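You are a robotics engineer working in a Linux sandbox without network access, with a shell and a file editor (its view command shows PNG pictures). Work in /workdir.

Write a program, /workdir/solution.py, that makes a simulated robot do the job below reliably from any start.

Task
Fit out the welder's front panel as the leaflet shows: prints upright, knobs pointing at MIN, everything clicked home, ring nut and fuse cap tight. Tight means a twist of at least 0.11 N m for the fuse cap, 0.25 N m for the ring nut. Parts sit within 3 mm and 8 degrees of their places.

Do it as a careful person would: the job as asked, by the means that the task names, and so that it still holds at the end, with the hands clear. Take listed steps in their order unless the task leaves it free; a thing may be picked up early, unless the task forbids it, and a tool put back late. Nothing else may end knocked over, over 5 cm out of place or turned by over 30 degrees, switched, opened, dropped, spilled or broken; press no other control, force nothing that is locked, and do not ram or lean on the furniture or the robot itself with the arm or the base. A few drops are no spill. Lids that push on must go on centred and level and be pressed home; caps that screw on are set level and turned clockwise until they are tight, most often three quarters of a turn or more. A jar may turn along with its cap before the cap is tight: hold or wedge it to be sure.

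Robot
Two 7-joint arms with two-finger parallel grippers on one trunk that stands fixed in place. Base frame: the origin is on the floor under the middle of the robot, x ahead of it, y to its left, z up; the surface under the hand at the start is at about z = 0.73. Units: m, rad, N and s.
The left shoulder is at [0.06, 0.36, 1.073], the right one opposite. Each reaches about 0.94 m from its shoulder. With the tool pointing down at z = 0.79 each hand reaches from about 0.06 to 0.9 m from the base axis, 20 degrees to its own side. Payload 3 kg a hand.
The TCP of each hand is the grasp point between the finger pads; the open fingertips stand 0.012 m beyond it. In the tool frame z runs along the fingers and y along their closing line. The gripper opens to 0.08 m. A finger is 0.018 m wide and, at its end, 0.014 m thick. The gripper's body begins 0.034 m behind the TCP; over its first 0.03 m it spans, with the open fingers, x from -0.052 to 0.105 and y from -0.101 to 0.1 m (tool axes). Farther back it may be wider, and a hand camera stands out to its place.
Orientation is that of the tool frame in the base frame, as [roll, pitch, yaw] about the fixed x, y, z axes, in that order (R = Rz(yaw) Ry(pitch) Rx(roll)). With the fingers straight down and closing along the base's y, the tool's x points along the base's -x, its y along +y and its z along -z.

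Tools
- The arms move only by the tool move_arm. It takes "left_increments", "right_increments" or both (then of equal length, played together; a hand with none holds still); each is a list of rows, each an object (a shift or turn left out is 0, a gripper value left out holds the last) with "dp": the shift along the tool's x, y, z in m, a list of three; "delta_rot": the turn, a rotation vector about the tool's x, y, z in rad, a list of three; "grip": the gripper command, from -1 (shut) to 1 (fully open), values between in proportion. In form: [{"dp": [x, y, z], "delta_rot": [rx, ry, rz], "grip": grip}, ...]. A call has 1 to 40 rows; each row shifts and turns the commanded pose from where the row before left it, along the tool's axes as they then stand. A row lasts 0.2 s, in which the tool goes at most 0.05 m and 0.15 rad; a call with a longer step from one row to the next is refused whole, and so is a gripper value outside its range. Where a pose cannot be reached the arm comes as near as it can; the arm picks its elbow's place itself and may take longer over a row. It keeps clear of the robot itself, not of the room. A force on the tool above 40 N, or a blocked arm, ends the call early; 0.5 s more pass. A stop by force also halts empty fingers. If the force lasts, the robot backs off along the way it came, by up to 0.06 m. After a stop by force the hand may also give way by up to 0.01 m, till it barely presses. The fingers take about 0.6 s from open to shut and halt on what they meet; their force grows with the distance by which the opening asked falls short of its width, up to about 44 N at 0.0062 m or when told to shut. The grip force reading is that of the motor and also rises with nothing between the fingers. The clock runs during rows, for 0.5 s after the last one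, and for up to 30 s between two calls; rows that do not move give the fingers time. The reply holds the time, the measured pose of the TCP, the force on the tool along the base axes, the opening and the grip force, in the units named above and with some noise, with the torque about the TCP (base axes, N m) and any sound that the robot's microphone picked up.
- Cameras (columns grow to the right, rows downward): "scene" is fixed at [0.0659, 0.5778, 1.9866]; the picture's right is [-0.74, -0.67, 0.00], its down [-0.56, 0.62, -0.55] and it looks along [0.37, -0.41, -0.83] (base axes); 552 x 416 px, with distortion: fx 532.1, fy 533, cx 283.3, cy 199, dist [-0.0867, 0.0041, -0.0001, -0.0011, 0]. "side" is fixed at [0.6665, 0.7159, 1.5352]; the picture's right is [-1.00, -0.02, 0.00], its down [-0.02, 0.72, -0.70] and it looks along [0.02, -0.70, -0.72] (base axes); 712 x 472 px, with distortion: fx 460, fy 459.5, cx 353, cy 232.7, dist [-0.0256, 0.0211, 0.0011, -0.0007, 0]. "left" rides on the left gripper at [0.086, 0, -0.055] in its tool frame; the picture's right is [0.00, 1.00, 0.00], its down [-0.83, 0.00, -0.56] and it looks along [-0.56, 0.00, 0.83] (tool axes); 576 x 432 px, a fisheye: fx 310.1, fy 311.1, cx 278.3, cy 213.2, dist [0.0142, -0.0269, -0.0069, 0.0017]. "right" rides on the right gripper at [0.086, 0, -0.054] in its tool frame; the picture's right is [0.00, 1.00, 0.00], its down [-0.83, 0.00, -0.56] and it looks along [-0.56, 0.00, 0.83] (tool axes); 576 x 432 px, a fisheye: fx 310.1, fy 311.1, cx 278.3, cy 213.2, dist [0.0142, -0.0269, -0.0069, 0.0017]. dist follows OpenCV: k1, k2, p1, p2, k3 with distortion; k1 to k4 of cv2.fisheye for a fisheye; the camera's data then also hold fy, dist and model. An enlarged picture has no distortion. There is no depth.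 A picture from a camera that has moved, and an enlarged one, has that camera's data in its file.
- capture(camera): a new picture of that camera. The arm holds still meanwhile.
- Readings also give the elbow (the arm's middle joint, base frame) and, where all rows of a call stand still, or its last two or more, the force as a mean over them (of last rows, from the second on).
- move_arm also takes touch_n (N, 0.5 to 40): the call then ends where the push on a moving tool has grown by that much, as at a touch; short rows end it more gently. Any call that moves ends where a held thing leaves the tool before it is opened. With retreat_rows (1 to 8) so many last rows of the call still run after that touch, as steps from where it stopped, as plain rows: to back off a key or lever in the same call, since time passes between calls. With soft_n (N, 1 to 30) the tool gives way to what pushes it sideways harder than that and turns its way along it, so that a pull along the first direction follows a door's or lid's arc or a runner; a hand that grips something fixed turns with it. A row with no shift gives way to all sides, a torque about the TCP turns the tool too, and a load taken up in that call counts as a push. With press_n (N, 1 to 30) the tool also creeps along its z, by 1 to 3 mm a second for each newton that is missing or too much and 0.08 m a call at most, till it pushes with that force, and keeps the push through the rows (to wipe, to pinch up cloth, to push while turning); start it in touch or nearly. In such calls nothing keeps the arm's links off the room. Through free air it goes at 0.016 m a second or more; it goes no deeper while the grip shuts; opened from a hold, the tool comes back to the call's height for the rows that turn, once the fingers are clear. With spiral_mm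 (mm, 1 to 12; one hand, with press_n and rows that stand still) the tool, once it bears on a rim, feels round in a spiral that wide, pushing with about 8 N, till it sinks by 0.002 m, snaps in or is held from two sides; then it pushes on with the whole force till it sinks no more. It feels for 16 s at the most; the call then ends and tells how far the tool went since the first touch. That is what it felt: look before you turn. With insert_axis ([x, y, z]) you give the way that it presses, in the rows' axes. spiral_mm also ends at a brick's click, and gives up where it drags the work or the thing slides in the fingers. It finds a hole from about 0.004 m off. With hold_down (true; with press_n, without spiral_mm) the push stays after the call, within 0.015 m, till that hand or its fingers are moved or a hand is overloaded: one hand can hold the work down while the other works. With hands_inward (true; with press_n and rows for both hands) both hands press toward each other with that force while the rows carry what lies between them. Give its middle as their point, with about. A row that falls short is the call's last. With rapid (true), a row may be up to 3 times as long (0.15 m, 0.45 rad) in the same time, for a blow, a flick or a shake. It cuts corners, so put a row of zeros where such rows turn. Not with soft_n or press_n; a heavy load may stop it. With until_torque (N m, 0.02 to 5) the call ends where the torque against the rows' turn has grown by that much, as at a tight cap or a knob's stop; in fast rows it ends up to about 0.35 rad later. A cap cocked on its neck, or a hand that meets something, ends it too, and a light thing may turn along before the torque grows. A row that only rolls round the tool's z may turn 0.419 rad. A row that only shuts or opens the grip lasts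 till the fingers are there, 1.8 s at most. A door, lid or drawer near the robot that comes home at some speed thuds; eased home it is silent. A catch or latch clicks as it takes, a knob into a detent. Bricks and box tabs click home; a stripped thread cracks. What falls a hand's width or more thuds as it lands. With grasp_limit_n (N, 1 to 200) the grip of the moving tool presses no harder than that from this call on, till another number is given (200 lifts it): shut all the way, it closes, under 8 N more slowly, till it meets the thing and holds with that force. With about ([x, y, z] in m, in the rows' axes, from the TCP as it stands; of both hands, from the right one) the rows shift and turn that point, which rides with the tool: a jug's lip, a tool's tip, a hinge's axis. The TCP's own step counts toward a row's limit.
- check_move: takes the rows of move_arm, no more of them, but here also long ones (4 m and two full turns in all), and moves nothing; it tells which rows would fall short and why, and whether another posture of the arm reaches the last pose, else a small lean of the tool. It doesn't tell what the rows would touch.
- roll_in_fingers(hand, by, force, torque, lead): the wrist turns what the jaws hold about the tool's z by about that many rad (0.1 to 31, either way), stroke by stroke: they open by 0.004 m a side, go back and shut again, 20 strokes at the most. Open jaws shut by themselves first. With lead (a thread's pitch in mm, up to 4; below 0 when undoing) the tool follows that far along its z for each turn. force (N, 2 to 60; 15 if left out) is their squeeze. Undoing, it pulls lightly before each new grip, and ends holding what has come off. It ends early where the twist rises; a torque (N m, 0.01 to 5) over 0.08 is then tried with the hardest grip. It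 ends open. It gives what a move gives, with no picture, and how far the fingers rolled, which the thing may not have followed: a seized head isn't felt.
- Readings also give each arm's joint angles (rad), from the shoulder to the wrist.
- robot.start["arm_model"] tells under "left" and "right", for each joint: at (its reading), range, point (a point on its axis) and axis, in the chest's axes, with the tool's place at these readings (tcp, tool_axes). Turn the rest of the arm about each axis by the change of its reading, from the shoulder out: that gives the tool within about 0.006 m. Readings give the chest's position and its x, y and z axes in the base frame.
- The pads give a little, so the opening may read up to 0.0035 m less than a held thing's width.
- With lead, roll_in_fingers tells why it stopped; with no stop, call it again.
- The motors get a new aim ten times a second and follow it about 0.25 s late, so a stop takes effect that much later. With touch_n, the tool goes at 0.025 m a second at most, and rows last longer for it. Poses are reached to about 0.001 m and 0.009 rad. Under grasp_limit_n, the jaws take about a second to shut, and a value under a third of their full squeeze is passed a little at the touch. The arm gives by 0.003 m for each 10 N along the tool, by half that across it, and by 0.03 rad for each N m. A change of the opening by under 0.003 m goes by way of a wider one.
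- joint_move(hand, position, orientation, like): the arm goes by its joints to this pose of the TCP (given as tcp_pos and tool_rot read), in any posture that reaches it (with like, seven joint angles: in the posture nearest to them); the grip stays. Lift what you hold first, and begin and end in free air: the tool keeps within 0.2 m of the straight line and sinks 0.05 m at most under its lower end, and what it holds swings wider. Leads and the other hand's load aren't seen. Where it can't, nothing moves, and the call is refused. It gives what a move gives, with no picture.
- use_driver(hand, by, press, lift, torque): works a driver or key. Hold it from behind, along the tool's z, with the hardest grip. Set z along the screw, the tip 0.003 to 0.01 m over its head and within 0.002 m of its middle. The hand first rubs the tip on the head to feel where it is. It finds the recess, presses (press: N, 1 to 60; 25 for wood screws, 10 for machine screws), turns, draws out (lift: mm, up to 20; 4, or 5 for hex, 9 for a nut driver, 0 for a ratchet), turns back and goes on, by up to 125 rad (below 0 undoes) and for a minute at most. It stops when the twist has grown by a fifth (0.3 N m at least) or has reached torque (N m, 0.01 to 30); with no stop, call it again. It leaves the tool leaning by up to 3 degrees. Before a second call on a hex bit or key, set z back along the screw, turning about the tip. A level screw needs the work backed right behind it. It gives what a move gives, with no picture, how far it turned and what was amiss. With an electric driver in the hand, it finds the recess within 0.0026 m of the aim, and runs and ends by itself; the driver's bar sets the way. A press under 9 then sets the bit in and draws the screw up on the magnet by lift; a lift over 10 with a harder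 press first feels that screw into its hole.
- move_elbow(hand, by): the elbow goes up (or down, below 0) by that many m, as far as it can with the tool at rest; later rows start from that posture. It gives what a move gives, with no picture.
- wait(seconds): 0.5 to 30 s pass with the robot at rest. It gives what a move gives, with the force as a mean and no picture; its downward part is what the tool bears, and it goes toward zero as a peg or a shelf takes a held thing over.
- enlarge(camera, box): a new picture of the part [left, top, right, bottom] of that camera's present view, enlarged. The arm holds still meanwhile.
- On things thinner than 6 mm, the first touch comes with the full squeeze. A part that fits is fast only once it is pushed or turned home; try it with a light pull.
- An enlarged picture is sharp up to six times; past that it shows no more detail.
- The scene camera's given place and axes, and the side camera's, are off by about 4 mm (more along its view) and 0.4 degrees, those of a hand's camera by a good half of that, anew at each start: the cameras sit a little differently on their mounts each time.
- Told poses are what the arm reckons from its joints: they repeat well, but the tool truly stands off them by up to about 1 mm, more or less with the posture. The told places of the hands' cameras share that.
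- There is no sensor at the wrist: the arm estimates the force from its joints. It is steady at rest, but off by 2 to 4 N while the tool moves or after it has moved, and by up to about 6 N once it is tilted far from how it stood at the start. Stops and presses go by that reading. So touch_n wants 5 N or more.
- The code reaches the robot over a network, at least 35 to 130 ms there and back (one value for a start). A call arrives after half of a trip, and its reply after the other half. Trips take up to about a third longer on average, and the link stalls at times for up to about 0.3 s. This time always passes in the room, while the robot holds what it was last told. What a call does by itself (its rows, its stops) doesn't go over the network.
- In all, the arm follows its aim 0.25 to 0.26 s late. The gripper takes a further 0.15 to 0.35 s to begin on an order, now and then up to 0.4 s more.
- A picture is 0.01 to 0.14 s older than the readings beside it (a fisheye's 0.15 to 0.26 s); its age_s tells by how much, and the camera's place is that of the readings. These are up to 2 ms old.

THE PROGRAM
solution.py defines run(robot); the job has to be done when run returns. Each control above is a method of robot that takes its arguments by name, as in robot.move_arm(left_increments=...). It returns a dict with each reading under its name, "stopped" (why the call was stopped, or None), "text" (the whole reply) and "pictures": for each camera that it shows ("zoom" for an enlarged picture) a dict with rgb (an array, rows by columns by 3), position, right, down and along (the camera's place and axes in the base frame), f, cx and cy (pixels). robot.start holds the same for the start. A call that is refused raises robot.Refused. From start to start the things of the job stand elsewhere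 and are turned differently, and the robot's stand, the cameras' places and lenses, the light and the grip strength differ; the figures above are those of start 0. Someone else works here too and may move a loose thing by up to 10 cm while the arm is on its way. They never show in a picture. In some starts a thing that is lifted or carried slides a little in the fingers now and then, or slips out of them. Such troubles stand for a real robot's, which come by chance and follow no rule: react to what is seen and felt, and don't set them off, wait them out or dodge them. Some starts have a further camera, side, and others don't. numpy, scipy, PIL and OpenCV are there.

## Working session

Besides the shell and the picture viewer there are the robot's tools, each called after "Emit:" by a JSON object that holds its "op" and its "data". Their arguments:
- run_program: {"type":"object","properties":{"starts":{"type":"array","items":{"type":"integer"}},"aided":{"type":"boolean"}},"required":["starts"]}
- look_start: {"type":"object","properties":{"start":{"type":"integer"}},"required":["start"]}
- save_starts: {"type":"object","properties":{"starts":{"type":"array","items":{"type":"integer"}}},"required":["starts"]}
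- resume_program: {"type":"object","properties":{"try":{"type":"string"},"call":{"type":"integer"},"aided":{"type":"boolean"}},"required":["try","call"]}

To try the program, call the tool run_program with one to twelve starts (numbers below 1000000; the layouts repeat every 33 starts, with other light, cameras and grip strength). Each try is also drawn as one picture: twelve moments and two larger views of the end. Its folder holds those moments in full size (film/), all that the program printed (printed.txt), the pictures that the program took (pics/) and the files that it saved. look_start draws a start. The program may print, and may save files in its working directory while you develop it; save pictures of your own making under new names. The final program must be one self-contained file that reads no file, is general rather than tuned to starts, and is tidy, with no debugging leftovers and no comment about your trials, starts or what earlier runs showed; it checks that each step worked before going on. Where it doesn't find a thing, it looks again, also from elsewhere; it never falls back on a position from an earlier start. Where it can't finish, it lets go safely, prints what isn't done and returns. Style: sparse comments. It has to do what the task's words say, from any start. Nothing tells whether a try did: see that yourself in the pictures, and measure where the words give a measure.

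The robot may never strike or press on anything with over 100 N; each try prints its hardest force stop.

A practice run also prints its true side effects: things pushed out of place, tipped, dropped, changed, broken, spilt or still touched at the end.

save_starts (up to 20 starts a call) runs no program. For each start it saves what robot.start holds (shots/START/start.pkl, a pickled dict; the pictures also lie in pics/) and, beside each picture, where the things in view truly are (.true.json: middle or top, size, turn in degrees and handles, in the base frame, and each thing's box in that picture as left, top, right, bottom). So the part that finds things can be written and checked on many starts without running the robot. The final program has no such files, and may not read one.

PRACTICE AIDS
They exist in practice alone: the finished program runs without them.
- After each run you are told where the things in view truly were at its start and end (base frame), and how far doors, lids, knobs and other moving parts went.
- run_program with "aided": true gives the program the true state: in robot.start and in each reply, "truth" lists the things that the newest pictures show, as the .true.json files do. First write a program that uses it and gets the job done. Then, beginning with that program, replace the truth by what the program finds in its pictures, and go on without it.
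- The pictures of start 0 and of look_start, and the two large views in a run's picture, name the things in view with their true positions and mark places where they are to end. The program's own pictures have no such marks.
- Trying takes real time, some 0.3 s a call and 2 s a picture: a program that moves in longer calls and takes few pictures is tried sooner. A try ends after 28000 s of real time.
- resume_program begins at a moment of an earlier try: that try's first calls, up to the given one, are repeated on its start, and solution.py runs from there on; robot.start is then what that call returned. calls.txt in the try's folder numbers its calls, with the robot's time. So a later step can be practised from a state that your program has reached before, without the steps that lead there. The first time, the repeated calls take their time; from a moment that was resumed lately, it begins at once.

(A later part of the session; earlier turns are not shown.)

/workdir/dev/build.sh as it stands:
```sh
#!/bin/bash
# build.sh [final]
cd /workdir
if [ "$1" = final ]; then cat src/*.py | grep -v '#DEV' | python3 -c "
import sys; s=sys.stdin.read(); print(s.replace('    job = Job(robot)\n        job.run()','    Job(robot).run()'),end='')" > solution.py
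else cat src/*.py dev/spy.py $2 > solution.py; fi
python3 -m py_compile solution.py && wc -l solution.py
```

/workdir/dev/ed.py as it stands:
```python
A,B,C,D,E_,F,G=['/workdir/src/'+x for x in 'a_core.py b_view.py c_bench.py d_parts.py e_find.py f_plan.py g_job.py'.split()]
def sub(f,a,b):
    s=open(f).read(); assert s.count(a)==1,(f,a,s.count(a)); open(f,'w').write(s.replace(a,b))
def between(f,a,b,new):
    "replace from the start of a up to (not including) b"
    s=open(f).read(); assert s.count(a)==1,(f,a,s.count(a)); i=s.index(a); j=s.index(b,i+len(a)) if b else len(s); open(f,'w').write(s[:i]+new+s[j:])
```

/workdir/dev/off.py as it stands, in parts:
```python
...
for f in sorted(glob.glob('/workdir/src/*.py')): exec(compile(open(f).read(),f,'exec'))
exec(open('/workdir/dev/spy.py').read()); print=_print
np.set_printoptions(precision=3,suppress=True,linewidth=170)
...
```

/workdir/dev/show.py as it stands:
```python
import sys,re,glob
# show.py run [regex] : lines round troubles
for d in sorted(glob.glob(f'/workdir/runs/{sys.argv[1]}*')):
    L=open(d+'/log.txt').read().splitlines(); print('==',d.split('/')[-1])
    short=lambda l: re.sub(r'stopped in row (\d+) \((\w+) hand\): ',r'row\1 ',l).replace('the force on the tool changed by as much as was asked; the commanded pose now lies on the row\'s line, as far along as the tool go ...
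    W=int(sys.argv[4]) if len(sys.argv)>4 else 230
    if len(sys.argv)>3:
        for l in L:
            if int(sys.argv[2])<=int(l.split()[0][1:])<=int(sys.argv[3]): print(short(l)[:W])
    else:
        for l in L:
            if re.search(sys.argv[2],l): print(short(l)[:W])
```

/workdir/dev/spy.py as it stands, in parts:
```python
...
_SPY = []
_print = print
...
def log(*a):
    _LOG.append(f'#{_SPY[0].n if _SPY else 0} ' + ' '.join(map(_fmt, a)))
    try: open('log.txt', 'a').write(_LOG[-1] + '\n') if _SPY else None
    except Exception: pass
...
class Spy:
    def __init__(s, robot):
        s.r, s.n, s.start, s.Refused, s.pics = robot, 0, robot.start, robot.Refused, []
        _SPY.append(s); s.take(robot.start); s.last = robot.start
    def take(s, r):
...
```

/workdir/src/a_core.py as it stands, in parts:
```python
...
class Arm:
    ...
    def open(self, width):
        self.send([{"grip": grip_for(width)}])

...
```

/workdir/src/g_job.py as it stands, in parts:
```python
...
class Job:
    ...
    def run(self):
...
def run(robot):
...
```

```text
                 ~~~~~~~~~~~~~~~~~~~^^^^^^^^^^^^^^^^^^^^^^^^^^^^^^^^^^^^^^^^^^^^^^^^
  File "solution.py", line 2214, in call
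    s.elbow = min(getattr(s, 'elbow', 0), r['right_elbow'][1]); s.j4 = max(getattr(s, 'j4', 0), r['right_joint angles'][3], r['left_joint angles'][3])
              ~~~^^^^^^^^^^^^^^^^^^^^^^^^^^^^^^^^^^^^^^^^^^^^^
TypeError: '<' not supported between instances of 'float' and 'function'

During handling of the above exception, another exception occurred:

Traceback (most recent call last):
  File "solution.py", line 2157, in run
    robot.finish() #DEV
    ~~~~~~~~~~~~^^
  File "solution.py", line 2224, in finish
    _print(f"elbow {s.elbow:.3f} wall {job.bench.right:.3f} j4 {s.j4:.2f} calls {s.n} clock {s.last['clock']:.0f} real {_time.time() - _T0:.0f}")
                   ^^^^^^^^^^^^^
TypeError: unsupported format string passed to function.__format__

start 84: the program crashed; ended at 2 s after 1 calls; force stops 0; side effects: none; picture: runs/020_start84/film.png
truly, at the start (base frame, m): insulating bush middle [0.514, -0.187, 0.741], turned 108.0 degrees; torch connector middle [0.499, -0.092, 0.748], turned 18.0 degrees; panel fuse middle [0.642, -0.359, 0.75], turned -89.0 degrees; volt meter middle [0.536, 0.329, 0.742], turned -30.0 degrees; amp meter middle [0.929, 0.235, 0.742], turned 21.0 degrees; gas rocker middle [0.727, 0.108, 0.752], turned -55.0 degrees; power rocker middle [0.465, 0.016, 0.745], turned 10.0 degrees; voltage knob middle [0.628, 0.152, 0.763], turned 0.0 degrees; speed knob middle [0.617, 0.328, 0.763], turned -35.0 degrees; ready lens middle [0.559, -0.241, 0.745], turned 160.0 degrees; overheat lens middle [0.455, -0.287, 0.745], turned 153.0 degrees; minus terminal middle [0.533, 0.04, 0.745], turned -59.0 degrees; plus terminal middle [0.51, 0.238, 0.745], turned 51.0 degrees; ring nut middle [0.781, -0.388,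 0.765], turned -89.0 degrees; fuse cap middle [0.657, -0.466, 0.765], turned -156.0 degrees; control parts board middle [0.7, 0.23, 0.742], turned -90.0 degrees
truly, at the end (base frame, m): insulating bush middle [0.514, -0.187, 0.741], turned 108.0 degrees; torch connector middle [0.499, -0.092, 0.748], turned 18.0 degrees; panel fuse middle [0.642, -0.359, 0.75], turned -89.0 degrees; volt meter middle [0.536, 0.329, 0.742], turned -30.0 degrees; amp meter middle [0.929, 0.235, 0.742], turned 21.0 degrees; gas rocker middle [0.727, 0.108, 0.752], turned -55.0 degrees; power rocker middle [0.465, 0.016, 0.745], turned 10.0 degrees; voltage knob middle [0.628, 0.152, 0.763], turned 0.0 degrees; speed knob middle [0.617, 0.328, 0.763], turned -35.0 degrees; ready lens middle [0.559, -0.241, 0.745], turned 160.0 degrees; overheat lens middle [0.455, -0.287, 0.745], turned 153.0 degrees; minus terminal middle [0.533, 0.04, 0.745], turned -59.0 degrees; plus terminal middle [0.51, 0.238, 0.745], turned 51.0 degrees; ring nut middle [0.781, -0.388, 0.765], turned -89.0 degrees; fuse cap middle [0.657, -0.466, 0.765], turned -156.0 degrees; control parts board middle [0.7, 0.23, 0.742], turned -90.0 degrees
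dump vars() argument must have __dict__ attribute
Traceback (most recent call last):
  File "solution.py", line 2155, in run
    job.run()
    ~~~~~~~^^
  File "solution.py", line 2135, in run
    self.locate_panel()
    ~~~~~~~~~~~~~~~~~^^
  File "solution.py", line 1772, in locate_panel
    self.first_views = self.sweep()
                       ~~~~~~~~~~^^
  File "solution.py", line 1756, in sweep
    arm, stations = self.use(name), [(0.43, 14), (0.56, 24), (0.68, 34)]
                    ~~~~~~~~^^^^^^
  File "solution.py", line 1670, in use
    self.park(self.arms[HANDS[1 - HANDS.index(name)]])
    ~~~~~~~~~^^^^^^^^^^^^^^^^^^^^^^^^^^^^^^^^^^^^^^^^^
  File "solution.py", line 1661, in park
    arm.move(at_least(arm.pose, 1.02), rest)
    ~~~~~~~~^^^^^^^^^^^^^^^^^^^^^^^^^^^^^^^^
  File "solution.py", line 152, in move
    if self.send(rows[first:first + 40], **options)["stopped"]:
       ~~~~~~~~~^^^^^^^^^^^^^^^^^^^^^^^^^^^^^^^^^^^
  File "solution.py", line 142, in send
    self.reply = self.robot.move_arm(**{self.name + "_increments": rows}, **options)
                 ~~~~~~~~~~~~~~~~~~~^^^^^^^^^^^^^^^^^^^^^^^^^^^^^^^^^^^^^^^^^^^^^^^^
  File "solution.py", line 2214, in call
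    s.elbow = min(getattr(s, 'elbow', 0), r['right_elbow'][1]); s.j4 = max(getattr(s, 'j4', 0), r['right_joint angles'][3], r['left_joint angles'][3])
              ~~~^^^^^^^^^^^^^^^^^^^^^^^^^^^^^^^^^^^^^^^^^^^^^
TypeError: '<' not supported between instances of 'float' and 'function'

During handling of the above exception, another exception occurred:

Traceback (most recent call last):
  File "solution.py", line 2157, in run
    robot.finish() #DEV
    ~~~~~~~~~~~~^^
  File "solution.py", line 2224, in finish
    _print(f"elbow {s.elbow:.3f} wall {job.bench.right:.3f} j4 {s.j4:.2f} calls {s.n} clock {s.last['clock']:.0f} real {_time.time() - _T0:.0f}")
                   ^^^^^^^^^^^^^
TypeError: unsupported format string passed to function.__format__

start 101: the program crashed; ended at 2 s after 1 calls; force stops 0; side effects: none; picture: runs/020_start101/film.png
truly, at the start (base frame, m): insulating bush middle [0.611, -0.535, 0.741], turned -93.0 degrees; torch connector middle [0.7, -0.32, 0.754], turned -90.0 degrees; panel fuse middle [0.638, -0.334, 0.75], turned -90.0 degrees; volt meter middle [0.449, 0.22, 0.742], turned 165.0 degrees; amp meter middle [0.421, -0.013, 0.742], turned 151.0 degrees; gas rocker middle [0.663, 0.371, 0.745], turned -15.0 degrees; power rocker middle [0.843, 0.062, 0.745], turned -83.0 degrees; voltage knob middle [0.628, 0.152, 0.763], turned 0.0 degrees; speed knob middle [0.628, 0.309, 0.763], turned -90.0 degrees; ready lens middle [0.577, -0.267, 0.745], turned -115.0 degrees; overheat lens middle [0.507, -0.202, 0.745], turned 21.0 degrees; minus terminal middle [0.527, -0.011, 0.745], turned -100.0 degrees; plus terminal middle [0.846, 0.18, 0.745], turned 117.0 degrees; ring nut middle [0.777, -0.364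, 0.765], turned -90.0 degrees; fuse cap middle [0.638, -0.44, 0.765], turned -90.0 degrees; control parts board middle [0.7, 0.23, 0.742], turned -90.0 degrees
truly, at the end (base frame, m): insulating bush middle [0.611, -0.535, 0.741], turned -93.0 degrees; torch connector middle [0.7, -0.32, 0.754], turned -90.0 degrees; panel fuse middle [0.638, -0.334, 0.75], turned -90.0 degrees; volt meter middle [0.449, 0.22, 0.742], turned 165.0 degrees; amp meter middle [0.421, -0.013, 0.742], turned 151.0 degrees; gas rocker middle [0.663, 0.371, 0.745], turned -15.0 degrees; power rocker middle [0.843, 0.062, 0.745], turned -83.0 degrees; voltage knob middle [0.628, 0.152, 0.763], turned 0.0 degrees; speed knob middle [0.628, 0.309, 0.763], turned -90.0 degrees; ready lens middle [0.577, -0.267, 0.745], turned -115.0 degrees; overheat lens middle [0.507, -0.202, 0.745], turned 21.0 degrees; minus terminal middle [0.527, -0.011, 0.745], turned -100.0 degrees; plus terminal middle [0.846, 0.18, 0.745], turned 117.0 degrees; ring nut middle [0.777, -0.364, 0.765], turned -90.0 degrees; fuse cap middle [0.638, -0.44, 0.765], turned -90.0 degrees; control parts board middle [0.7, 0.23, 0.742], turned -90.0 degrees
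dump vars() argument must have __dict__ attribute
Traceback (most recent call last):
  File "solution.py", line 2155, in run
    job.run()
    ~~~~~~~^^
  File "solution.py", line 2135, in run
    self.locate_panel()
    ~~~~~~~~~~~~~~~~~^^
  File "solution.py", line 1772, in locate_panel
    self.first_views = self.sweep()
                       ~~~~~~~~~~^^
  File "solution.py", line 1756, in sweep
    arm, stations = self.use(name), [(0.43, 14), (0.56, 24), (0.68, 34)]
                    ~~~~~~~~^^^^^^
  File "solution.py", line 1670, in use
    self.park(self.arms[HANDS[1 - HANDS.index(name)]])
    ~~~~~~~~~^^^^^^^^^^^^^^^^^^^^^^^^^^^^^^^^^^^^^^^^^
  File "solution.py", line 1661, in park
    arm.move(at_least(arm.pose, 1.02), rest)
    ~~~~~~~~^^^^^^^^^^^^^^^^^^^^^^^^^^^^^^^^
  File "solution.py", line 152, in move
    if self.send(rows[first:first + 40], **options)["stopped"]:
       ~~~~~~~~~^^^^^^^^^^^^^^^^^^^^^^^^^^^^^^^^^^^
  File "solution.py", line 142, in send
    self.reply = self.robot.move_arm(**{self.name + "_increments": rows}, **options)
                 ~~~~~~~~~~~~~~~~~~~^^^^^^^^^^^^^^^^^^^^^^^^^^^^^^^^^^^^^^^^^^^^^^^^
  File "solution.py", line 2214, in call
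    s.elbow = min(getattr(s, 'elbow', 0), r['right_elbow'][1]); s.j4 = max(getattr(s, 'j4', 0), r['right_joint angles'][3], r['left_joint angles'][3])
              ~~~^^^^^^^^^^^^^^^^^^^^^^^^^^^^^^^^^^^^^^^^^^^^^
TypeError: '<' not supported between instances of 'float' and 'function'

During handling of the above exception, another exception occurred:

Traceback (most recent call last):
  File "solution.py", line 2157, in run
    robot.finish() #DEV
    ~~~~~~~~~~~~^^
  File "solution.py", line 2224, in finish
    _print(f"elbow {s.elbow:.3f} wall {job.bench.right:.3f} j4 {s.j4:.2f} calls {s.n} clock {s.last['clock']:.0f} real {_time.time() - _T0:.0f}")
                   ^^^^^^^^^^^^^
TypeError: unsupported format string passed to function.__format__

start 104: the program crashed; ended at 2 s after 1 calls; force stops 0; side effects: none; picture: runs/020_start104/film.png
truly, at the start (base frame, m): insulating bush middle [0.407, -0.554, 0.741], turned -31.0 degrees; torch connector middle [0.85, -0.43, 0.748], turned 129.0 degrees; panel fuse middle [0.573, -0.43, 0.75], turned -89.0 degrees; volt meter middle [0.507, -0.195, 0.744], turned -104.0 degrees; amp meter middle [0.435, 0.159, 0.742], turned -106.0 degrees; gas rocker middle [0.499, 0.029, 0.745], turned 38.0 degrees; power rocker middle [0.867, 0.167, 0.745], turned 137.0 degrees; voltage knob middle [0.574, 0.006, 0.743], turned -166.0 degrees; speed knob middle [0.577, 0.136, 0.763], turned -34.0 degrees; ready lens middle [0.418, -0.265, 0.745], turned -1.0 degrees; overheat lens middle [0.426, -0.498, 0.745], turned -154.0 degrees; minus terminal middle [0.848, 0.11, 0.745], turned 110.0 degrees; plus terminal middle [0.891, 0.23, 0.745], turned 153.0 degrees; ring nut middle [0.696,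 -0.463, 0.765], turned 167.0 degrees; fuse cap middle [0.574, -0.537, 0.765], turned -89.0 degrees; control parts board middle [0.65, 0.13, 0.742], turned -90.0 degrees
truly, at the end (base frame, m): insulating bush middle [0.407, -0.554, 0.741], turned -31.0 degrees; torch connector middle [0.85, -0.43, 0.748], turned 129.0 degrees; volt meter middle [0.507, -0.195, 0.744], turned -104.0 degrees; amp meter middle [0.435, 0.159, 0.742], turned -106.0 degrees; gas rocker middle [0.499, 0.029, 0.745], turned 38.0 degrees; power rocker middle [0.867, 0.167, 0.745], turned 137.0 degrees; voltage knob middle [0.574, 0.006, 0.743], turned -166.0 degrees; speed knob middle [0.577, 0.136, 0.763], turned -34.0 degrees; ready lens middle [0.418, -0.265, 0.745], turned -1.0 degrees; overheat lens middle [0.426, -0.498, 0.745], turned -154.0 degrees; minus terminal middle [0.848, 0.11, 0.745], turned 110.0 degrees; plus terminal middle [0.891, 0.23, 0.745], turned 153.0 degrees; ring nut middle [0.696, -0.463, 0.765], turned 167.0 degrees; fuse cap middle [0.574, -0.537, 0.765], turned -89.0 degrees; control parts board middle [0.65, 0.13, 0.742], turned -90.0 degrees; small transformer middle [0.638, 0.381, 0.753], turned -90.0 degrees
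dump vars() argument must have __dict__ attribute
Traceback (most recent call last):
  File "solution.py", line 2155, in run
    job.run()
    ~~~~~~~^^
  File "solution.py", line 2135, in run
    self.locate_panel()
    ~~~~~~~~~~~~~~~~~^^
  File "solution.py", line 1772, in locate_panel
    self.first_views = self.sweep()
                       ~~~~~~~~~~^^
  File "solution.py", line 1756, in sweep
    arm, stations = self.use(name), [(0.43, 14), (0.56, 24), (0.68, 34)]
                    ~~~~~~~~^^^^^^
  File "solution.py", line 1670, in use
    self.park(self.arms[HANDS[1 - HANDS.index(name)]])
    ~~~~~~~~~^^^^^^^^^^^^^^^^^^^^^^^^^^^^^^^^^^^^^^^^^
  File "solution.py", line 1661, in park
    arm.move(at_least(arm.pose, 1.02), rest)
    ~~~~~~~~^^^^^^^^^^^^^^^^^^^^^^^^^^^^^^^^
  File "solution.py", line 152, in move
    if self.send(rows[first:first + 40], **options)["stopped"]:
       ~~~~~~~~~^^^^^^^^^^^^^^^^^^^^^^^^^^^^^^^^^^^
  File "solution.py", line 142, in send
    self.reply = self.robot.move_arm(**{self.name + "_increments": rows}, **options)
                 ~~~~~~~~~~~~~~~~~~~^^^^^^^^^^^^^^^^^^^^^^^^^^^^^^^^^^^^^^^^^^^^^^^^
  File "solution.py", line 2214, in call
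    s.elbow = min(getattr(s, 'elbow', 0), r['right_elbow'][1]); s.j4 = max(getattr(s, 'j4', 0), r['right_joint angles'][3], r['left_joint angles'][3])
              ~~~^^^^^^^^^^^^^^^^^^^^^^^^^^^^^^^^^^^^^^^^^^^^^
TypeError: '<' not supported between instances of 'float' and 'function'

During handling of the above exception, another exception occurred:

Traceback (most recent call last):
  File "solution.py", line 2157, in run
    robot.finish() #DEV
    ~~~~~~~~~~~~^^
  File "solution.py", line 2224, in finish
    _print(f"elbow {s.elbow:.3f} wall {job.bench.right:.3f} j4 {s.j4:.2f} calls {s.n} clock {s.last['clock']:.0f} real {_time.time() - _T0:.0f}")
                   ^^^^^^^^^^^^^
TypeError: unsupported format string passed to function.__format__

start 105: the program crashed; ended at 2 s after 1 calls; force stops 0; side effects: none; picture: runs/020_start105/film.png
truly, at the start (base frame, m): insulating bush middle [0.637, -0.54, 0.741], turned 37.0 degrees; torch connector middle [0.454, -0.285, 0.748], turned -121.0 degrees; panel fuse middle [0.574, -0.339, 0.75], turned -90.0 degrees; volt meter middle [0.523, -0.089, 0.746], turned -125.0 degrees; amp meter middle [0.897, 0.256, 0.742], turned -30.0 degrees; gas rocker middle [0.561, 0.382, 0.745], turned 58.0 degrees; power rocker middle [0.809, 0.234, 0.745], turned 98.0 degrees; voltage knob middle [0.579, 0.098, 0.743], turned 28.0 degrees; speed knob middle [0.59, 0.236, 0.763], turned -22.0 degrees; ready lens middle [0.498, -0.025, 0.745], turned -55.0 degrees; overheat lens middle [0.839, -0.318, 0.745], turned 25.0 degrees; minus terminal middle [0.39, 0.2, 0.745], turned -37.0 degrees; plus terminal middle [0.444, 0.131, 0.745], turned 0.0 degrees; ring nut middle [0.712, -0.37,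 0.765], turned -90.0 degrees; fuse cap middle [0.574, -0.446, 0.765], turned -90.0 degrees; torch parts board middle [0.65, -0.37, 0.742], turned -90.0 degrees
truly, at the end (base frame, m): insulating bush middle [0.637, -0.54, 0.741], turned 37.0 degrees; torch connector middle [0.454, -0.285, 0.748], turned -121.0 degrees; panel fuse middle [0.574, -0.339, 0.75], turned -90.0 degrees; volt meter middle [0.523, -0.089, 0.746], turned -125.0 degrees; amp meter middle [0.897, 0.256, 0.742], turned -30.0 degrees; gas rocker middle [0.561, 0.382, 0.745], turned 58.0 degrees; power rocker middle [0.809, 0.234, 0.745], turned 98.0 degrees; voltage knob middle [0.579, 0.098, 0.743], turned 28.0 degrees; speed knob middle [0.59, 0.236, 0.763], turned -22.0 degrees; ready lens middle [0.498, -0.025, 0.745], turned -55.0 degrees; overheat lens middle [0.839, -0.318, 0.745], turned 25.0 degrees; minus terminal middle [0.39, 0.2, 0.745], turned -37.0 degrees; plus terminal middle [0.444, 0.131, 0.745], turned 0.0 degrees; ring nut middle [0.712, -0.37, 0.765], turned -90.0 degrees; fuse cap middle [0.574, -0.446, 0.765], turned -90.0 degrees; control parts board middle [0.65, 0.23, 0.742], turned -90.0 degrees
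dump vars() argument must have __dict__ attribute
Traceback (most recent call last):
  File "solution.py", line 2155, in run
    job.run()
    ~~~~~~~^^
  File "solution.py", line 2135, in run
    self.locate_panel()
    ~~~~~~~~~~~~~~~~~^^
  File "solution.py", line 1772, in locate_panel
    self.first_views = self.sweep()
                       ~~~~~~~~~~^^
  File "solution.py", line 1756, in sweep
    arm, stations = self.use(name), [(0.43, 14), (0.56, 24), (0.68, 34)]
                    ~~~~~~~~^^^^^^
  File "solution.py", line 1670, in use
    self.park(self.arms[HANDS[1 - HANDS.index(name)]])
    ~~~~~~~~~^^^^^^^^^^^^^^^^^^^^^^^^^^^^^^^^^^^^^^^^^
  File "solution.py", line 1661, in park
    arm.move(at_least(arm.pose, 1.02), rest)
    ~~~~~~~~^^^^^^^^^^^^^^^^^^^^^^^^^^^^^^^^
  File "solution.py", line 152, in move
    if self.send(rows[first:first + 40], **options)["stopped"]:
       ~~~~~~~~~^^^^^^^^^^^^^^^^^^^^^^^^^^^^^^^^^^^
  File "solution.py", line 142, in send
    self.reply = self.robot.move_arm(**{self.name + "_increments": rows}, **options)
                 ~~~~~~~~~~~~~~~~~~~^^^^^^^^^^^^^^^^^^^^^^^^^^^^^^^^^^^^^^^^^^^^^^^^
  File "solution.py", line 2214, in call
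    s.elbow = min(getattr(s, 'elbow', 0), r['right_elbow'][1]); s.j4 = max(getattr(s, 'j4', 0), r['right_joint angles'][3], r['left_joint angles'][3])
              ~~~^^^^^^^^^^^^^^^^^^^^^^^^^^^^^^^^^^^^^^^^^^^^^
TypeError: '<' not supported between instances of 'float' and 'function'

During handling of the above exception, another exception occurred:

Traceback (most recent call last):
  File "solution.py", line 2157, in run
    robot.finish() #DEV
    ~~~~~~~~~~~~^^
  File "solution.py", line 2224, in finish
    _print(f"elbow {s.elbow:.3f} wall {job.bench.right:.3f} j4 {s.j4:.2f} calls {s.n} clock {s.last['clock']:.0f} real {_time.time() - _T0:.0f}")
                   ^^^^^^^^^^^^^
TypeError: unsupported format string passed to function.__format__

start 110: the program crashed; ended at 3 s after 1 calls; force stops 0; side effects: none; picture: runs/020_start110/film.png
truly, at the start (base frame, m): insulating bush middle [0.472, -0.265, 0.741], turned 129.0 degrees; torch connector middle [0.48, -0.17, 0.748], turned 94.0 degrees; panel fuse middle [0.574, -0.24, 0.75], turned -90.0 degrees; volt meter middle [0.845, 0.367, 0.742], turned -70.0 degrees; amp meter middle [0.39, 0.225, 0.742], turned 178.0 degrees; gas rocker middle [0.444, 0.125, 0.745], turned 151.0 degrees; power rocker middle [0.626, 0.206, 0.745], turned -171.0 degrees; voltage knob middle [0.567, 0.201, 0.743], turned -57.0 degrees; speed knob middle [0.565, 0.423, 0.763], turned -93.0 degrees; ready lens middle [0.506, -0.022, 0.745], turned 60.0 degrees; overheat lens middle [0.72, -0.405, 0.745], turned -166.0 degrees; minus terminal middle [0.465, 0.258, 0.745], turned 165.0 degrees; plus terminal middle [0.607, 0.511, 0.745], turned -139.0 degrees; ring nut middle [0.711, -0.257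, 0.765], turned 31.0 degrees; fuse cap middle [0.574, -0.347, 0.765], turned -90.0 degrees; torch parts board middle [0.65, -0.27, 0.742], turned -90.0 degrees
truly, at the end (base frame, m): insulating bush middle [0.472, -0.265, 0.741], turned 129.0 degrees; torch connector middle [0.48, -0.17, 0.748], turned 94.0 degrees; panel fuse middle [0.574, -0.24, 0.75], turned -90.0 degrees; volt meter middle [0.845, 0.367, 0.742], turned -70.0 degrees; amp meter middle [0.39, 0.225, 0.742], turned 178.0 degrees; gas rocker middle [0.444, 0.125, 0.745], turned 151.0 degrees; power rocker middle [0.626, 0.206, 0.745], turned -171.0 degrees; voltage knob middle [0.567, 0.201, 0.743], turned -57.0 degrees; speed knob middle [0.565, 0.423, 0.763], turned -93.0 degrees; ready lens middle [0.506, -0.022, 0.745], turned 60.0 degrees; overheat lens middle [0.72, -0.405, 0.745], turned -166.0 degrees; minus terminal middle [0.465, 0.258, 0.745], turned 165.0 degrees; plus terminal middle [0.607, 0.511, 0.745], turned -139.0 degrees; ring nut middle [0.711, -0.257, 0.765], turned 31.0 degrees; fuse cap middle [0.574, -0.347, 0.765], turned -90.0 degrees; control parts board middle [0.633, 0.34, 0.742], turned -93.0 degrees
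dump vars() argument must have __dict__ attribute
Traceback (most recent call last):
  File "solution.py", line 2155, in run
    job.run()
    ~~~~~~~^^
  File "solution.py", line 2135, in run
    self.locate_panel()
    ~~~~~~~~~~~~~~~~~^^
  File "solution.py", line 1772, in locate_panel
    self.first_views = self.sweep()
                       ~~~~~~~~~~^^
  File "solution.py", line 1756, in sweep
    arm, stations = self.use(name), [(0.43, 14), (0.56, 24), (0.68, 34)]
                    ~~~~~~~~^^^^^^
  File "solution.py", line 1670, in use
    self.park(self.arms[HANDS[1 - HANDS.index(name)]])
    ~~~~~~~~~^^^^^^^^^^^^^^^^^^^^^^^^^^^^^^^^^^^^^^^^^
  File "solution.py", line 1661, in park
    arm.move(at_least(arm.pose, 1.02), rest)
    ~~~~~~~~^^^^^^^^^^^^^^^^^^^^^^^^^^^^^^^^
  File "solution.py", line 152, in move
    if self.send(rows[first:first + 40], **options)["stopped"]:
       ~~~~~~~~~^^^^^^^^^^^^^^^^^^^^^^^^^^^^^^^^^^^
  File "solution.py", line 142, in send
    self.reply = self.robot.move_arm(**{self.name + "_increments": rows}, **options)
                 ~~~~~~~~~~~~~~~~~~~^^^^^^^^^^^^^^^^^^^^^^^^^^^^^^^^^^^^^^^^^^^^^^^^
  File "solution.py", line 2214, in call
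    s.elbow = min(getattr(s, 'elbow', 0), r['right_elbow'][1]); s.j4 = max(getattr(s, 'j4', 0), r['right_joint angles'][3], r['left_joint angles'][3])
              ~~~^^^^^^^^^^^^^^^^^^^^^^^^^^^^^^^^^^^^^^^^^^^^^
TypeError: '<' not supported between instances of 'float' and 'function'

During handling of the above exception, another exception occurred:

Traceback (most recent call last):
  File "solution.py", line 2157, in run
    robot.finish() #DEV
    ~~~~~~~~~~~~^^
  File "solution.py", line 2224, in finish
    _print(f"elbow {s.elbow:.3f} wall {job.bench.right:.3f} j4 {s.j4:.2f} calls {s.n} clock {s.last['clock']:.0f} real {_time.time() - _T0:.0f}")
                   ^^^^^^^^^^^^^
TypeError: unsupported format string passed to function.__format__

start 118: the program crashed; ended at 2 s after 1 calls; force stops 0; side effects: none; picture: runs/020_start118/film.png
truly, at the start (base frame, m): insulating bush middle [0.483, -0.323, 0.741], turned 166.0 degrees; torch connector middle [0.536, -0.437, 0.748], turned 6.0 degrees; panel fuse middle [0.662, -0.466, 0.75], turned -85.0 degrees; volt meter middle [0.887, 0.08, 0.742], turned 159.0 degrees; amp meter middle [0.898, 0.227, 0.742], turned -146.0 degrees; gas rocker middle [0.823, 0.179, 0.745], turned -168.0 degrees; power rocker middle [0.65, 0.288, 0.745], turned -89.0 degrees; voltage knob middle [0.63, -0.006, 0.747], turned 142.0 degrees; speed knob middle [0.61, 0.191, 0.763], turned -87.0 degrees; ready lens middle [0.739, -0.652, 0.745], turned -139.0 degrees; overheat lens middle [0.674, -0.349, 0.745], turned 18.0 degrees; minus terminal middle [0.523, 0.052, 0.745], turned -106.0 degrees; plus terminal middle [0.496, -0.225, 0.745], turned -176.0 degrees; ring nut middle [0.817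, -0.501, 0.765], turned -19.0 degrees; fuse cap middle [0.671, -0.572, 0.765], turned -85.0 degrees; control parts board middle [0.686, 0.117, 0.742], turned -87.0 degrees
truly, at the end (base frame, m): insulating bush middle [0.483, -0.323, 0.741], turned 166.0 degrees; torch connector middle [0.536, -0.437, 0.748], turned 6.0 degrees; panel fuse middle [0.662, -0.466, 0.75], turned -85.0 degrees; volt meter middle [0.887, 0.08, 0.742], turned 159.0 degrees; amp meter middle [0.898, 0.227, 0.742], turned -146.0 degrees; gas rocker middle [0.823, 0.179, 0.745], turned -168.0 degrees; power rocker middle [0.65, 0.288, 0.745], turned -89.0 degrees; voltage knob middle [0.63, -0.006, 0.747], turned 142.0 degrees; speed knob middle [0.61, 0.191, 0.763], turned -87.0 degrees; ready lens middle [0.739, -0.652, 0.745], turned -139.0 degrees; overheat lens middle [0.674, -0.349, 0.745], turned 18.0 degrees; minus terminal middle [0.523, 0.052, 0.745], turned -106.0 degrees; plus terminal middle [0.496, -0.225, 0.745], turned -176.0 degrees; ring nut middle [0.817, -0.501, 0.765], turned -19.0 degrees; fuse cap middle [0.671, -0.572, 0.765], turned -85.0 degrees; control parts board middle [0.686, 0.117, 0.742], turned -87.0 degrees
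dump vars() argument must have __dict__ attribute
Traceback (most recent call last):
  File "solution.py", line 2155, in run
    job.run()
    ~~~~~~~^^
  File "solution.py", line 2135, in run
    self.locate_panel()
    ~~~~~~~~~~~~~~~~~^^
  File "solution.py", line 1772, in locate_panel
    self.first_views = self.sweep()
                       ~~~~~~~~~~^^
  File "solution.py", line 1756, in sweep
    arm, stations = self.use(name), [(0.43, 14), (0.56, 24), (0.68, 34)]
                    ~~~~~~~~^^^^^^
  File "solution.py", line 1670, in use
    self.park(self.arms[HANDS[1 - HANDS.index(name)]])
    ~~~~~~~~~^^^^^^^^^^^^^^^^^^^^^^^^^^^^^^^^^^^^^^^^^
  File "solution.py", line 1661, in park
    arm.move(at_least(arm.pose, 1.02), rest)
    ~~~~~~~~^^^^^^^^^^^^^^^^^^^^^^^^^^^^^^^^
  File "solution.py", line 152, in move
    if self.send(rows[first:first + 40], **options)["stopped"]:
       ~~~~~~~~~^^^^^^^^^^^^^^^^^^^^^^^^^^^^^^^^^^^
  File "solution.py", line 142, in send
    self.reply = self.robot.move_arm(**{self.name + "_increments": rows}, **options)
                 ~~~~~~~~~~~~~~~~~~~^^^^^^^^^^^^^^^^^^^^^^^^^^^^^^^^^^^^^^^^^^^^^^^^
  File "solution.py", line 2214, in call
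    s.elbow = min(getattr(s, 'elbow', 0), r['right_elbow'][1]); s.j4 = max(getattr(s, 'j4', 0), r['right_joint angles'][3], r['left_joint angles'][3])
              ~~~^^^^^^^^^^^^^^^^^^^^^^^^^^^^^^^^^^^^^^^^^^^^^
TypeError: '<' not supported between instances of 'float' and 'function'

During handling of the above exception, another exception occurred:

Traceback (most recent call last):
  File "solution.py", line 2157, in run
    robot.finish() #DEV
    ~~~~~~~~~~~~^^
  File "solution.py", line 2224, in finish
    _print(f"elbow {s.elbow:.3f} wall {job.bench.right:.3f} j4 {s.j4:.2f} calls {s.n} clock {s.last['clock']:.0f} real {_time.time() - _T0:.0f}")
                   ^^^^^^^^^^^^^
TypeError: unsupported format string passed to function.__format__

start 122: the program crashed; ended at 2 s after 1 calls; force stops 0; side effects: none; picture: runs/020_start122/film.png
truly, at the start (base frame, m): insulating bush middle [0.634, -0.199, 0.741], turned 158.0 degrees; torch connector middle [0.516, -0.325, 0.748], turned 131.0 degrees; panel fuse middle [0.597, -0.322, 0.75], turned -87.0 degrees; volt meter middle [0.522, -0.058, 0.746], turned -31.0 degrees; amp meter middle [0.851, 0.317, 0.742], turned 160.0 degrees; gas rocker middle [0.781, 0.273, 0.745], turned -166.0 degrees; power rocker middle [0.483, 0.332, 0.745], turned -39.0 degrees; voltage knob middle [0.583, 0.147, 0.744], turned -147.0 degrees; speed knob middle [0.586, 0.258, 0.763], turned 134.0 degrees; ready lens middle [0.467, -0.39, 0.745], turned -26.0 degrees; overheat lens middle [0.447, -0.021, 0.745], turned -44.0 degrees; minus terminal middle [0.493, 0.12, 0.745], turned -32.0 degrees; plus terminal middle [0.39, 0.166, 0.745], turned -55.0 degrees; ring nut middle [0.745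, -0.364, 0.765], turned 89.0 degrees; fuse cap middle [0.602, -0.429, 0.765], turned -87.0 degrees; control parts board middle [0.64, 0.285, 0.742], turned -89.0 degrees
truly, at the end (base frame, m): insulating bush middle [0.634, -0.199, 0.741], turned 158.0 degrees; torch connector middle [0.516, -0.325, 0.748], turned 131.0 degrees; panel fuse middle [0.597, -0.322, 0.75], turned -87.0 degrees; volt meter middle [0.522, -0.058, 0.746], turned -31.0 degrees; amp meter middle [0.851, 0.317, 0.742], turned 160.0 degrees; gas rocker middle [0.781, 0.273, 0.745], turned -166.0 degrees; power rocker middle [0.483, 0.332, 0.745], turned -39.0 degrees; voltage knob middle [0.583, 0.147, 0.744], turned -147.0 degrees; speed knob middle [0.586, 0.258, 0.763], turned 134.0 degrees; ready lens middle [0.467, -0.39, 0.745], turned -26.0 degrees; overheat lens middle [0.447, -0.021, 0.745], turned -44.0 degrees; minus terminal middle [0.493, 0.12, 0.745], turned -32.0 degrees; plus terminal middle [0.39, 0.166, 0.745], turned -55.0 degrees; ring nut middle [0.745, -0.364, 0.765], turned 89.0 degrees; fuse cap middle [0.602, -0.429, 0.765], turned -87.0 degrees; control parts board middle [0.64, 0.285, 0.742], turned -89.0 degrees
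dump vars() argument must have __dict__ attribute
Traceback (most recent call last):
  File "solution.py", line 2155, in run
    job.run()
    ~~~~~~~^^
  File "solution.py", line 2135, in run
    self.locate_panel()
    ~~~~~~~~~~~~~~~~~^^
  File "solution.py", line 1772, in locate_panel
    self.first_views = self.sweep()
                       ~~~~~~~~~~^^
  File "solution.py", line 1756, in sweep
    arm, stations = self.use(name), [(0.43, 14), (0.56, 24), (0.68, 34)]
                    ~~~~~~~~^^^^^^
  File "solution.py", line 1670, in use
    self.park(self.arms[HANDS[1 - HANDS.index(name)]])
    ~~~~~~~~~^^^^^^^^^^^^^^^^^^^^^^^^^^^^^^^^^^^^^^^^^
  File "solution.py", line 1661, in park
    arm.move(at_least(arm.pose, 1.02), rest)
    ~~~~~~~~^^^^^^^^^^^^^^^^^^^^^^^^^^^^^^^^
  File "solution.py", line 152, in move
    if self.send(rows[first:first + 40], **options)["stopped"]:
       ~~~~~~~~~^^^^^^^^^^^^^^^^^^^^^^^^^^^^^^^^^^^
  File "solution.py", line 142, in send
    self.reply = self.robot.move_arm(**{self.name + "_increments": rows}, **options)
                 ~~~~~~~~~~~~~~~~~~~^^^^^^^^^^^^^^^^^^^^^^^^^^^^^^^^^^^^^^^^^^^^^^^^
  File "solution.py", line 2214, in call
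    s.elbow = min(getattr(s, 'elbow', 0), r['right_elbow'][1]); s.j4 = max(getattr(s, 'j4', 0), r['right_joint angles'][3], r['left_joint angles'][3])
              ~~~^^^^^^^^^^^^^^^^^^^^^^^^^^^^^^^^^^^^^^^^^^^^^
TypeError: '<' not supported between instances of 'float' and 'function'

During handling of the above exception, another exception occurred:

Traceback (most recent call last):
  File "solution.py", line 2157, in run
    robot.finish() #DEV
    ~~~~~~~~~~~~^^
  File "solution.py", line 2224, in finish
    _print(f"elbow {s.elbow:.3f} wall {job.bench.right:.3f} j4 {s.j4:.2f} calls {s.n} clock {s.last['clock']:.0f} real {_time.time() - _T0:.0f}")
                   ^^^^^^^^^^^^^
TypeError: unsupported format string passed to function.__format__

start 125: the program crashed; ended at 2 s after 1 calls; force stops 0; side effects: none; picture: runs/020_start125/film.png
truly, at the start (base frame, m): insulating bush middle [0.79, -0.068, 0.745], turned -90.0 degrees; torch connector middle [0.424, -0.188, 0.748], turned -47.0 degrees; panel fuse middle [0.574, -0.239, 0.75], turned -90.0 degrees; volt meter middle [0.422, 0.37, 0.742], turned -159.0 degrees; amp meter middle [0.622, 0.495, 0.742], turned 104.0 degrees; gas rocker middle [0.877, 0.35, 0.745], turned -135.0 degrees; power rocker middle [0.745, 0.471, 0.745], turned 76.0 degrees; voltage knob middle [0.59, 0.249, 0.763], turned 1.0 degrees; speed knob middle [0.585, 0.331, 0.763], turned 153.0 degrees; ready lens middle [0.826, -0.251, 0.745], turned 178.0 degrees; overheat lens middle [0.485, -0.133, 0.745], turned 111.0 degrees; minus terminal middle [0.488, 0.27, 0.745], turned 134.0 degrees; plus terminal middle [0.431, 0.159, 0.745], turned -68.0 degrees; ring nut middle [0.712, -0.27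, 0.765], turned -90.0 degrees; fuse cap middle [0.574, -0.346, 0.765], turned -90.0 degrees; torch parts board middle [0.65, -0.27, 0.742], turned -90.0 degrees
truly, at the end (base frame, m): insulating bush middle [0.79, -0.068, 0.745], turned -90.0 degrees; torch connector middle [0.424, -0.188, 0.748], turned -47.0 degrees; panel fuse middle [0.574, -0.239, 0.75], turned -90.0 degrees; volt meter middle [0.422, 0.37, 0.742], turned -159.0 degrees; amp meter middle [0.622, 0.495, 0.742], turned 104.0 degrees; gas rocker middle [0.877, 0.35, 0.745], turned -135.0 degrees; power rocker middle [0.745, 0.471, 0.745], turned 76.0 degrees; voltage knob middle [0.59, 0.249, 0.763], turned 1.0 degrees; speed knob middle [0.585, 0.331, 0.763], turned 153.0 degrees; ready lens middle [0.826, -0.251, 0.745], turned 178.0 degrees; overheat lens middle [0.485, -0.133, 0.745], turned 111.0 degrees; minus terminal middle [0.488, 0.27, 0.745], turned 134.0 degrees; plus terminal middle [0.431, 0.159, 0.745], turned -68.0 degrees; ring nut middle [0.712, -0.27, 0.765], turned -90.0 degrees; fuse cap middle [0.574, -0.346, 0.765], turned -90.0 degrees; control parts board middle [0.661, 0.328, 0.742], turned -89.0 degrees
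dump vars() argument must have __dict__ attribute
Traceback (most recent call last):
  File "solution.py", line 2155, in run
    job.run()
    ~~~~~~~^^
  File "solution.py", line 2135, in run
    self.locate_panel()
    ~~~~~~~~~~~~~~~~~^^
  File "solution.py", line 1772, in locate_panel
    self.first_views = self.sweep()
                       ~~~~~~~~~~^^
  File "solution.py", line 1756, in sweep
    arm, stations = self.use(name), [(0.43, 14), (0.56, 24), (0.68, 34)]
                    ~~~~~~~~^^^^^^
  File "solution.py", line 1670, in use
    self.park(self.arms[HANDS[1 - HANDS.index(name)]])
    ~~~~~~~~~^^^^^^^^^^^^^^^^^^^^^^^^^^^^^^^^^^^^^^^^^
  File "solution.py", line 1661, in park
    arm.move(at_least(arm.pose, 1.02), rest)
    ~~~~~~~~^^^^^^^^^^^^^^^^^^^^^^^^^^^^^^^^
  File "solution.py", line 152, in move
    if self.send(rows[first:first + 40], **options)["stopped"]:
       ~~~~~~~~~^^^^^^^^^^^^^^^^^^^^^^^^^^^^^^^^^^^
  File "solution.py", line 142, in send
    self.reply = self.robot.move_arm(**{self.name + "_increments": rows}, **options)
                 ~~~~~~~~~~~~~~~~~~~^^^^^^^^^^^^^^^^^^^^^^^^^^^^^^^^^^^^^^^^^^^^^^^^
  File "solution.py", line 2214, in call
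    s.elbow = min(getattr(s, 'elbow', 0), r['right_elbow'][1]); s.j4 = max(getattr(s, 'j4', 0), r['right_joint angles'][3], r['left_joint angles'][3])
              ~~~^^^^^^^^^^^^^^^^^^^^^^^^^^^^^^^^^^^^^^^^^^^^^
TypeError: '<' not supported between instances of 'float' and 'function'

During handling of the above exception, another exception occurred:

Traceback (most recent call last):
  File "solution.py", line 2157, in run
    robot.finish() #DEV
    ~~~~~~~~~~~~^^
  File "solution.py", line 2224, in finish
    _print(f"elbow {s.elbow:.3f} wall {job.bench.right:.3f} j4 {s.j4:.2f} calls {s.n} clock {s.last['clock']:.0f} real {_time.time() - _T0:.0f}")
                   ^^^^^^^^^^^^^
TypeError: unsupported format string passed to function.__format__

start 128: the program crashed; ended at 2 s after 1 calls; force stops 0; side effects: none; picture: runs/020_start128/film.png
truly, at the start (base frame, m): insulating bush middle [0.685, -0.503, 0.741], turned -71.0 degrees; torch connector middle [0.48, -0.17, 0.748], turned -93.0 degrees; panel fuse middle [0.571, -0.329, 0.75], turned -86.0 degrees; volt meter middle [0.472, 0.055, 0.742], turned 50.0 degrees; amp meter middle [0.677, 0.408, 0.742], turned -33.0 degrees; gas rocker middle [0.799, 0.181, 0.745], turned 18.0 degrees; power rocker middle [0.465, 0.312, 0.745], turned 22.0 degrees; voltage knob middle [0.578, 0.152, 0.763], turned 0.0 degrees; speed knob middle [0.585, 0.385, 0.739], turned -177.0 degrees; ready lens middle [0.507, -0.318, 0.745], turned -176.0 degrees; overheat lens middle [0.795, -0.238, 0.745], turned -94.0 degrees; minus terminal middle [0.77, 0.404, 0.745], turned -135.0 degrees; plus terminal middle [0.781, 0.122, 0.745], turned 31.0 degrees; ring nut middle [0.692, -0.314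, 0.765], turned 152.0 degrees; fuse cap middle [0.563, -0.4, 0.765], turned -176.0 degrees; torch parts board middle [0.65, -0.354, 0.742], turned -86.0 degrees
truly, at the end (base frame, m): insulating bush middle [0.685, -0.503, 0.741], turned -71.0 degrees; torch connector middle [0.48, -0.17, 0.748], turned -93.0 degrees; panel fuse middle [0.571, -0.329, 0.75], turned -86.0 degrees; volt meter middle [0.472, 0.055, 0.742], turned 50.0 degrees; amp meter middle [0.677, 0.408, 0.742], turned -33.0 degrees; gas rocker middle [0.799, 0.181, 0.745], turned 18.0 degrees; power rocker middle [0.465, 0.312, 0.745], turned 22.0 degrees; voltage knob middle [0.578, 0.152, 0.763], turned 0.0 degrees; speed knob middle [0.585, 0.385, 0.739], turned -177.0 degrees; ready lens middle [0.507, -0.318, 0.745], turned -176.0 degrees; overheat lens middle [0.795, -0.238, 0.745], turned -94.0 degrees; minus terminal middle [0.77, 0.404, 0.745], turned -135.0 degrees; plus terminal middle [0.781, 0.122, 0.745], turned 31.0 degrees; ring nut middle [0.692, -0.314, 0.765], turned 152.0 degrees; fuse cap middle [0.563, -0.4, 0.765], turned -176.0 degrees; control parts board middle [0.65, 0.23, 0.742], turned -90.0 degrees
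dump vars() argument must have __dict__ attribute
Traceback (most recent call last):
  File "solution.py", line 2155, in run
    job.run()
    ~~~~~~~^^
  File "solution.py", line 2135, in run
    self.locate_panel()
    ~~~~~~~~~~~~~~~~~^^
  File "solution.py", line 1772, in locate_panel
    self.first_views = self.sweep()
                       ~~~~~~~~~~^^
  File "solution.py", line 1756, in sweep
    arm, stations = self.use(name), [(0.43, 14), (0.56, 24), (0.68, 34)]
                    ~~~~~~~~^^^^^^
  File "solution.py", line 1670, in use
    self.park(self.arms[HANDS[1 - HANDS.index(name)]])
    ~~~~~~~~~^^^^^^^^^^^^^^^^^^^^^^^^^^^^^^^^^^^^^^^^^
  File "solution.py", line 1661, in park
    arm.move(at_least(arm.pose, 1.02), rest)
    ~~~~~~~~^^^^^^^^^^^^^^^^^^^^^^^^^^^^^^^^
  File "solution.py", line 152, in move
    if self.send(rows[first:first + 40], **options)["stopped"]:
       ~~~~~~~~~^^^^^^^^^^^^^^^^^^^^^^^^^^^^^^^^^^^
  File "solution.py", line 142, in send
    self.reply = self.robot.move_arm(**{self.name + "_increments": rows}, **options)
                 ~~~~~~~~~~~~~~~~~~~^^^^^^^^^^^^^^^^^^^^^^^^^^^^^^^^^^^^^^^^^^^^^^^^
  File "solution.py", line 2214, in call
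    s.elbow = min(getattr(s, 'elbow', 0), r['right_elbow'][1]); s.j4 = max(getattr(s, 'j4', 0), r['right_joint angles'][3], r['left_joint angles'][3])
              ~~~^^^^^^^^^^^^^^^^^^^^^^^^^^^^^^^^^^^^^^^^^^^^^
TypeError: '<' not supported between instances of 'float' and 'function'

During handling of the above exception, another exception occurred:

Traceback (most recent call last):
  File "solution.py", line 2157, in run
    robot.finish() #DEV
    ~~~~~~~~~~~~^^
  File "solution.py", line 2224, in finish
    _print(f"elbow {s.elbow:.3f} wall {job.bench.right:.3f} j4 {s.j4:.2f} calls {s.n} clock {s.last['clock']:.0f} real {_time.time() - _T0:.0f}")
                   ^^^^^^^^^^^^^
TypeError: unsupported format string passed to function.__format__
```

```bash
cd /workdir; cat > /tmp/e5.py <<'E'
exec(open('/workdir/dev/ed.py').read())
S='/workdir/dev/spy.py'
sub(S,"s.elbow = min(getattr(s, 'elbow', 0), r['right_elbow'][1]); s.j4 = max(getattr(s, 'j4', 0),","s.elbow = min(s.elbow, r['right_elbow'][1]); s.j4 = max(s.j4,")
sub(S,"_SPY.append(s); s.take","s.elbow = s.j4 = 0; _SPY.append(s); s.take")
sub(S,"wall {job.bench.right:.3f}","wall {job.bench.right if job.bench else 0:.3f}")
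sub(G,"""        job.run()
    finally: #DEV""","""        job.run()
    except Exception as e: #DEV
        import traceback; log('CRASH', traceback.format_exc()); _print('CRASH', repr(e)[:200]) #DEV
    finally: #DEV""")
E
python3 /tmp/e5.py; rm -rf runs/020_*; dev/build.sh dev
```

```text
2226 solution.py
```

Emit:
{"op": "run_program", "data": {"starts": [79], "aided": true}}

```text
start 79: the program ran to its end; ended at 1047 s after 521 calls; force stops 2, the hardest at 40 N; side effects: none; picture: runs/021_start79/film.png
truly, at the start (base frame, m): insulating bush middle [0.399, -0.277, 0.741], turned 26.0 degrees; torch connector middle [0.511, -0.125, 0.748], turned 109.0 degrees; panel fuse middle [0.634, -0.301, 0.75], turned -78.0 degrees; volt meter middle [0.459, 0.086, 0.742], turned -89.0 degrees; amp meter middle [0.678, 0.509, 0.742], turned -34.0 degrees; gas rocker middle [0.795, 0.059, 0.745], turned -168.0 degrees; power rocker middle [0.501, 0.517, 0.745], turned -103.0 degrees; voltage knob middle [0.616, 0.204, 0.744], turned 145.0 degrees; speed knob middle [0.56, 0.415, 0.763], turned -30.0 degrees; ready lens middle [0.648, -0.155, 0.745], turned -175.0 degrees; overheat lens middle [0.507, 0.139, 0.745], turned 39.0 degrees; minus terminal middle [0.791, 0.23, 0.745], turned -115.0 degrees; plus terminal middle [0.423, 0.155, 0.745], turned -123.0 degrees; ring nut middle [0.776, -0.302, 0.765], turned -78.0 degrees; fuse cap middle [0.656, -0.405, 0.765], turned -78.0 degrees; torch parts board middle [0.715, -0.315, 0.742], turned -78.0 degrees
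truly, at the end (base frame, m): insulating bush middle [0.6, -0.003, 0.777], turned 44.0 degrees; torch connector middle [0.6, -0.003, 0.788], turned -88.0 degrees; volt meter middle [0.726, 0.118, 0.766], turned -90.0 degrees; amp meter middle [0.726, 0.048, 0.766], turned -89.0 degrees; gas rocker middle [0.726, -0.018, 0.769], turned -90.0 degrees; power rocker middle [0.726, -0.07, 0.769], turned -90.0 degrees; voltage knob middle [0.664, 0.118, 0.782], turned -90.0 degrees; speed knob middle [0.664, 0.048, 0.782], turned -90.0 degrees; ready lens middle [0.676, -0.018, 0.769], turned 145.0 degrees; overheat lens middle [0.676, -0.07, 0.769], turned -21.0 degrees; minus terminal middle [0.594, 0.13, 0.768], turned -155.0 degrees; plus terminal middle [0.594, 0.078, 0.768], turned -143.0 degrees; ring nut middle [0.6, -0.002, 0.785], turned -101.0 degrees; fuse cap middle [0.604, -0.074, 0.784], turned -95.0 degrees
the panel is fitted out
elbow -0.447 wall -0.528 j4 2.68 calls 521 clock 1047 real 1320
```

```bash
cd /workdir; python3 dev/show.py 021_start79 '!!|  \. |top |turn|stage|check' | cut -c1-210
```

```text
== 021_start79
#51   . joint_move right [-0.15, -0.45, 0.12, 2.19, 0.06, 1.39, -0.05]
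#116 plan gas rocker left stage 3.9 pitch 5 at [4.0 -0.0 26.0] w 32 open 39 rel 44 goal [0.45 0 0.73] tilt 0
#180   . joint_move left [-0.16, -0.44, 0.13, 2.19, 0.06, 1.39, -0.05]
#228   . joint_move right [-0.16, -0.44, 0.13, 2.19, 0.06, 1.4, -0.05]
#253   . move_arm None row6 touch [[0.6, -0.004, 0.8]]
#253 top 0.8 [0.9, 2, 1]
#261 turned 60/60/w216 e-1.1,-1.5 y-0.4
#279   . move_arm None row5 touch [[0.6, -0.004, 0.818]]
#279 top 0.6 [0, 1.2, 0.1]
#281 turn 2 -88
#343   . move_arm None row6 touch [[0.605, -0.073, 0.802]]
#343 top 0.0 [1.6, -1, -1.4]
#353 turned 60/60/w216 e0.8,1.7 y0.2
#428 plan voltage knob left stage 16.7 pitch 102 at [-1.8 -6.5 7.1] w 32 open 44 rel 44 goal [0.4581 0.0039 0.7453] tilt 102
#439   . move_arm None row6 touch [[0.451, -0.001, 0.751]]
#444   . joint_move left [-0.16, -0.45, 0.13, 2.19, 0.06, 1.39, -0.05]
#451 plan voltage knob right stage 7.1 pitch 60 at [1.4 -7.9 20.0] w 24 open 40 rel 40 goal [0.4468 -0.0032 0.7371] tilt 30
#462   . move_arm None row5 touch [[0.448, -0.001, 0.76]]
#466   . move_arm None row6 the force on the tool passed its limit at 40 N (the readings are from after the stop) [[0.454, -0.065, 0.927]]
#467   . joint_move right [-0.16, -0.44, 0.13, 2.19, 0.06, 1.4, -0.05]
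#474 turned 60/60/w216 e0.4,-1.6 y-0.1
#493 turn -1 -90
#500 turned 60/60/w216 e0.1,-1.4 y-1.1
#519 turn -1 -90
#521   . joint_move left [-0.18, -0.45, 0.15, 2.19, 0.06, 1.39, -0.06]
#521 !! the panel is fitted out
```

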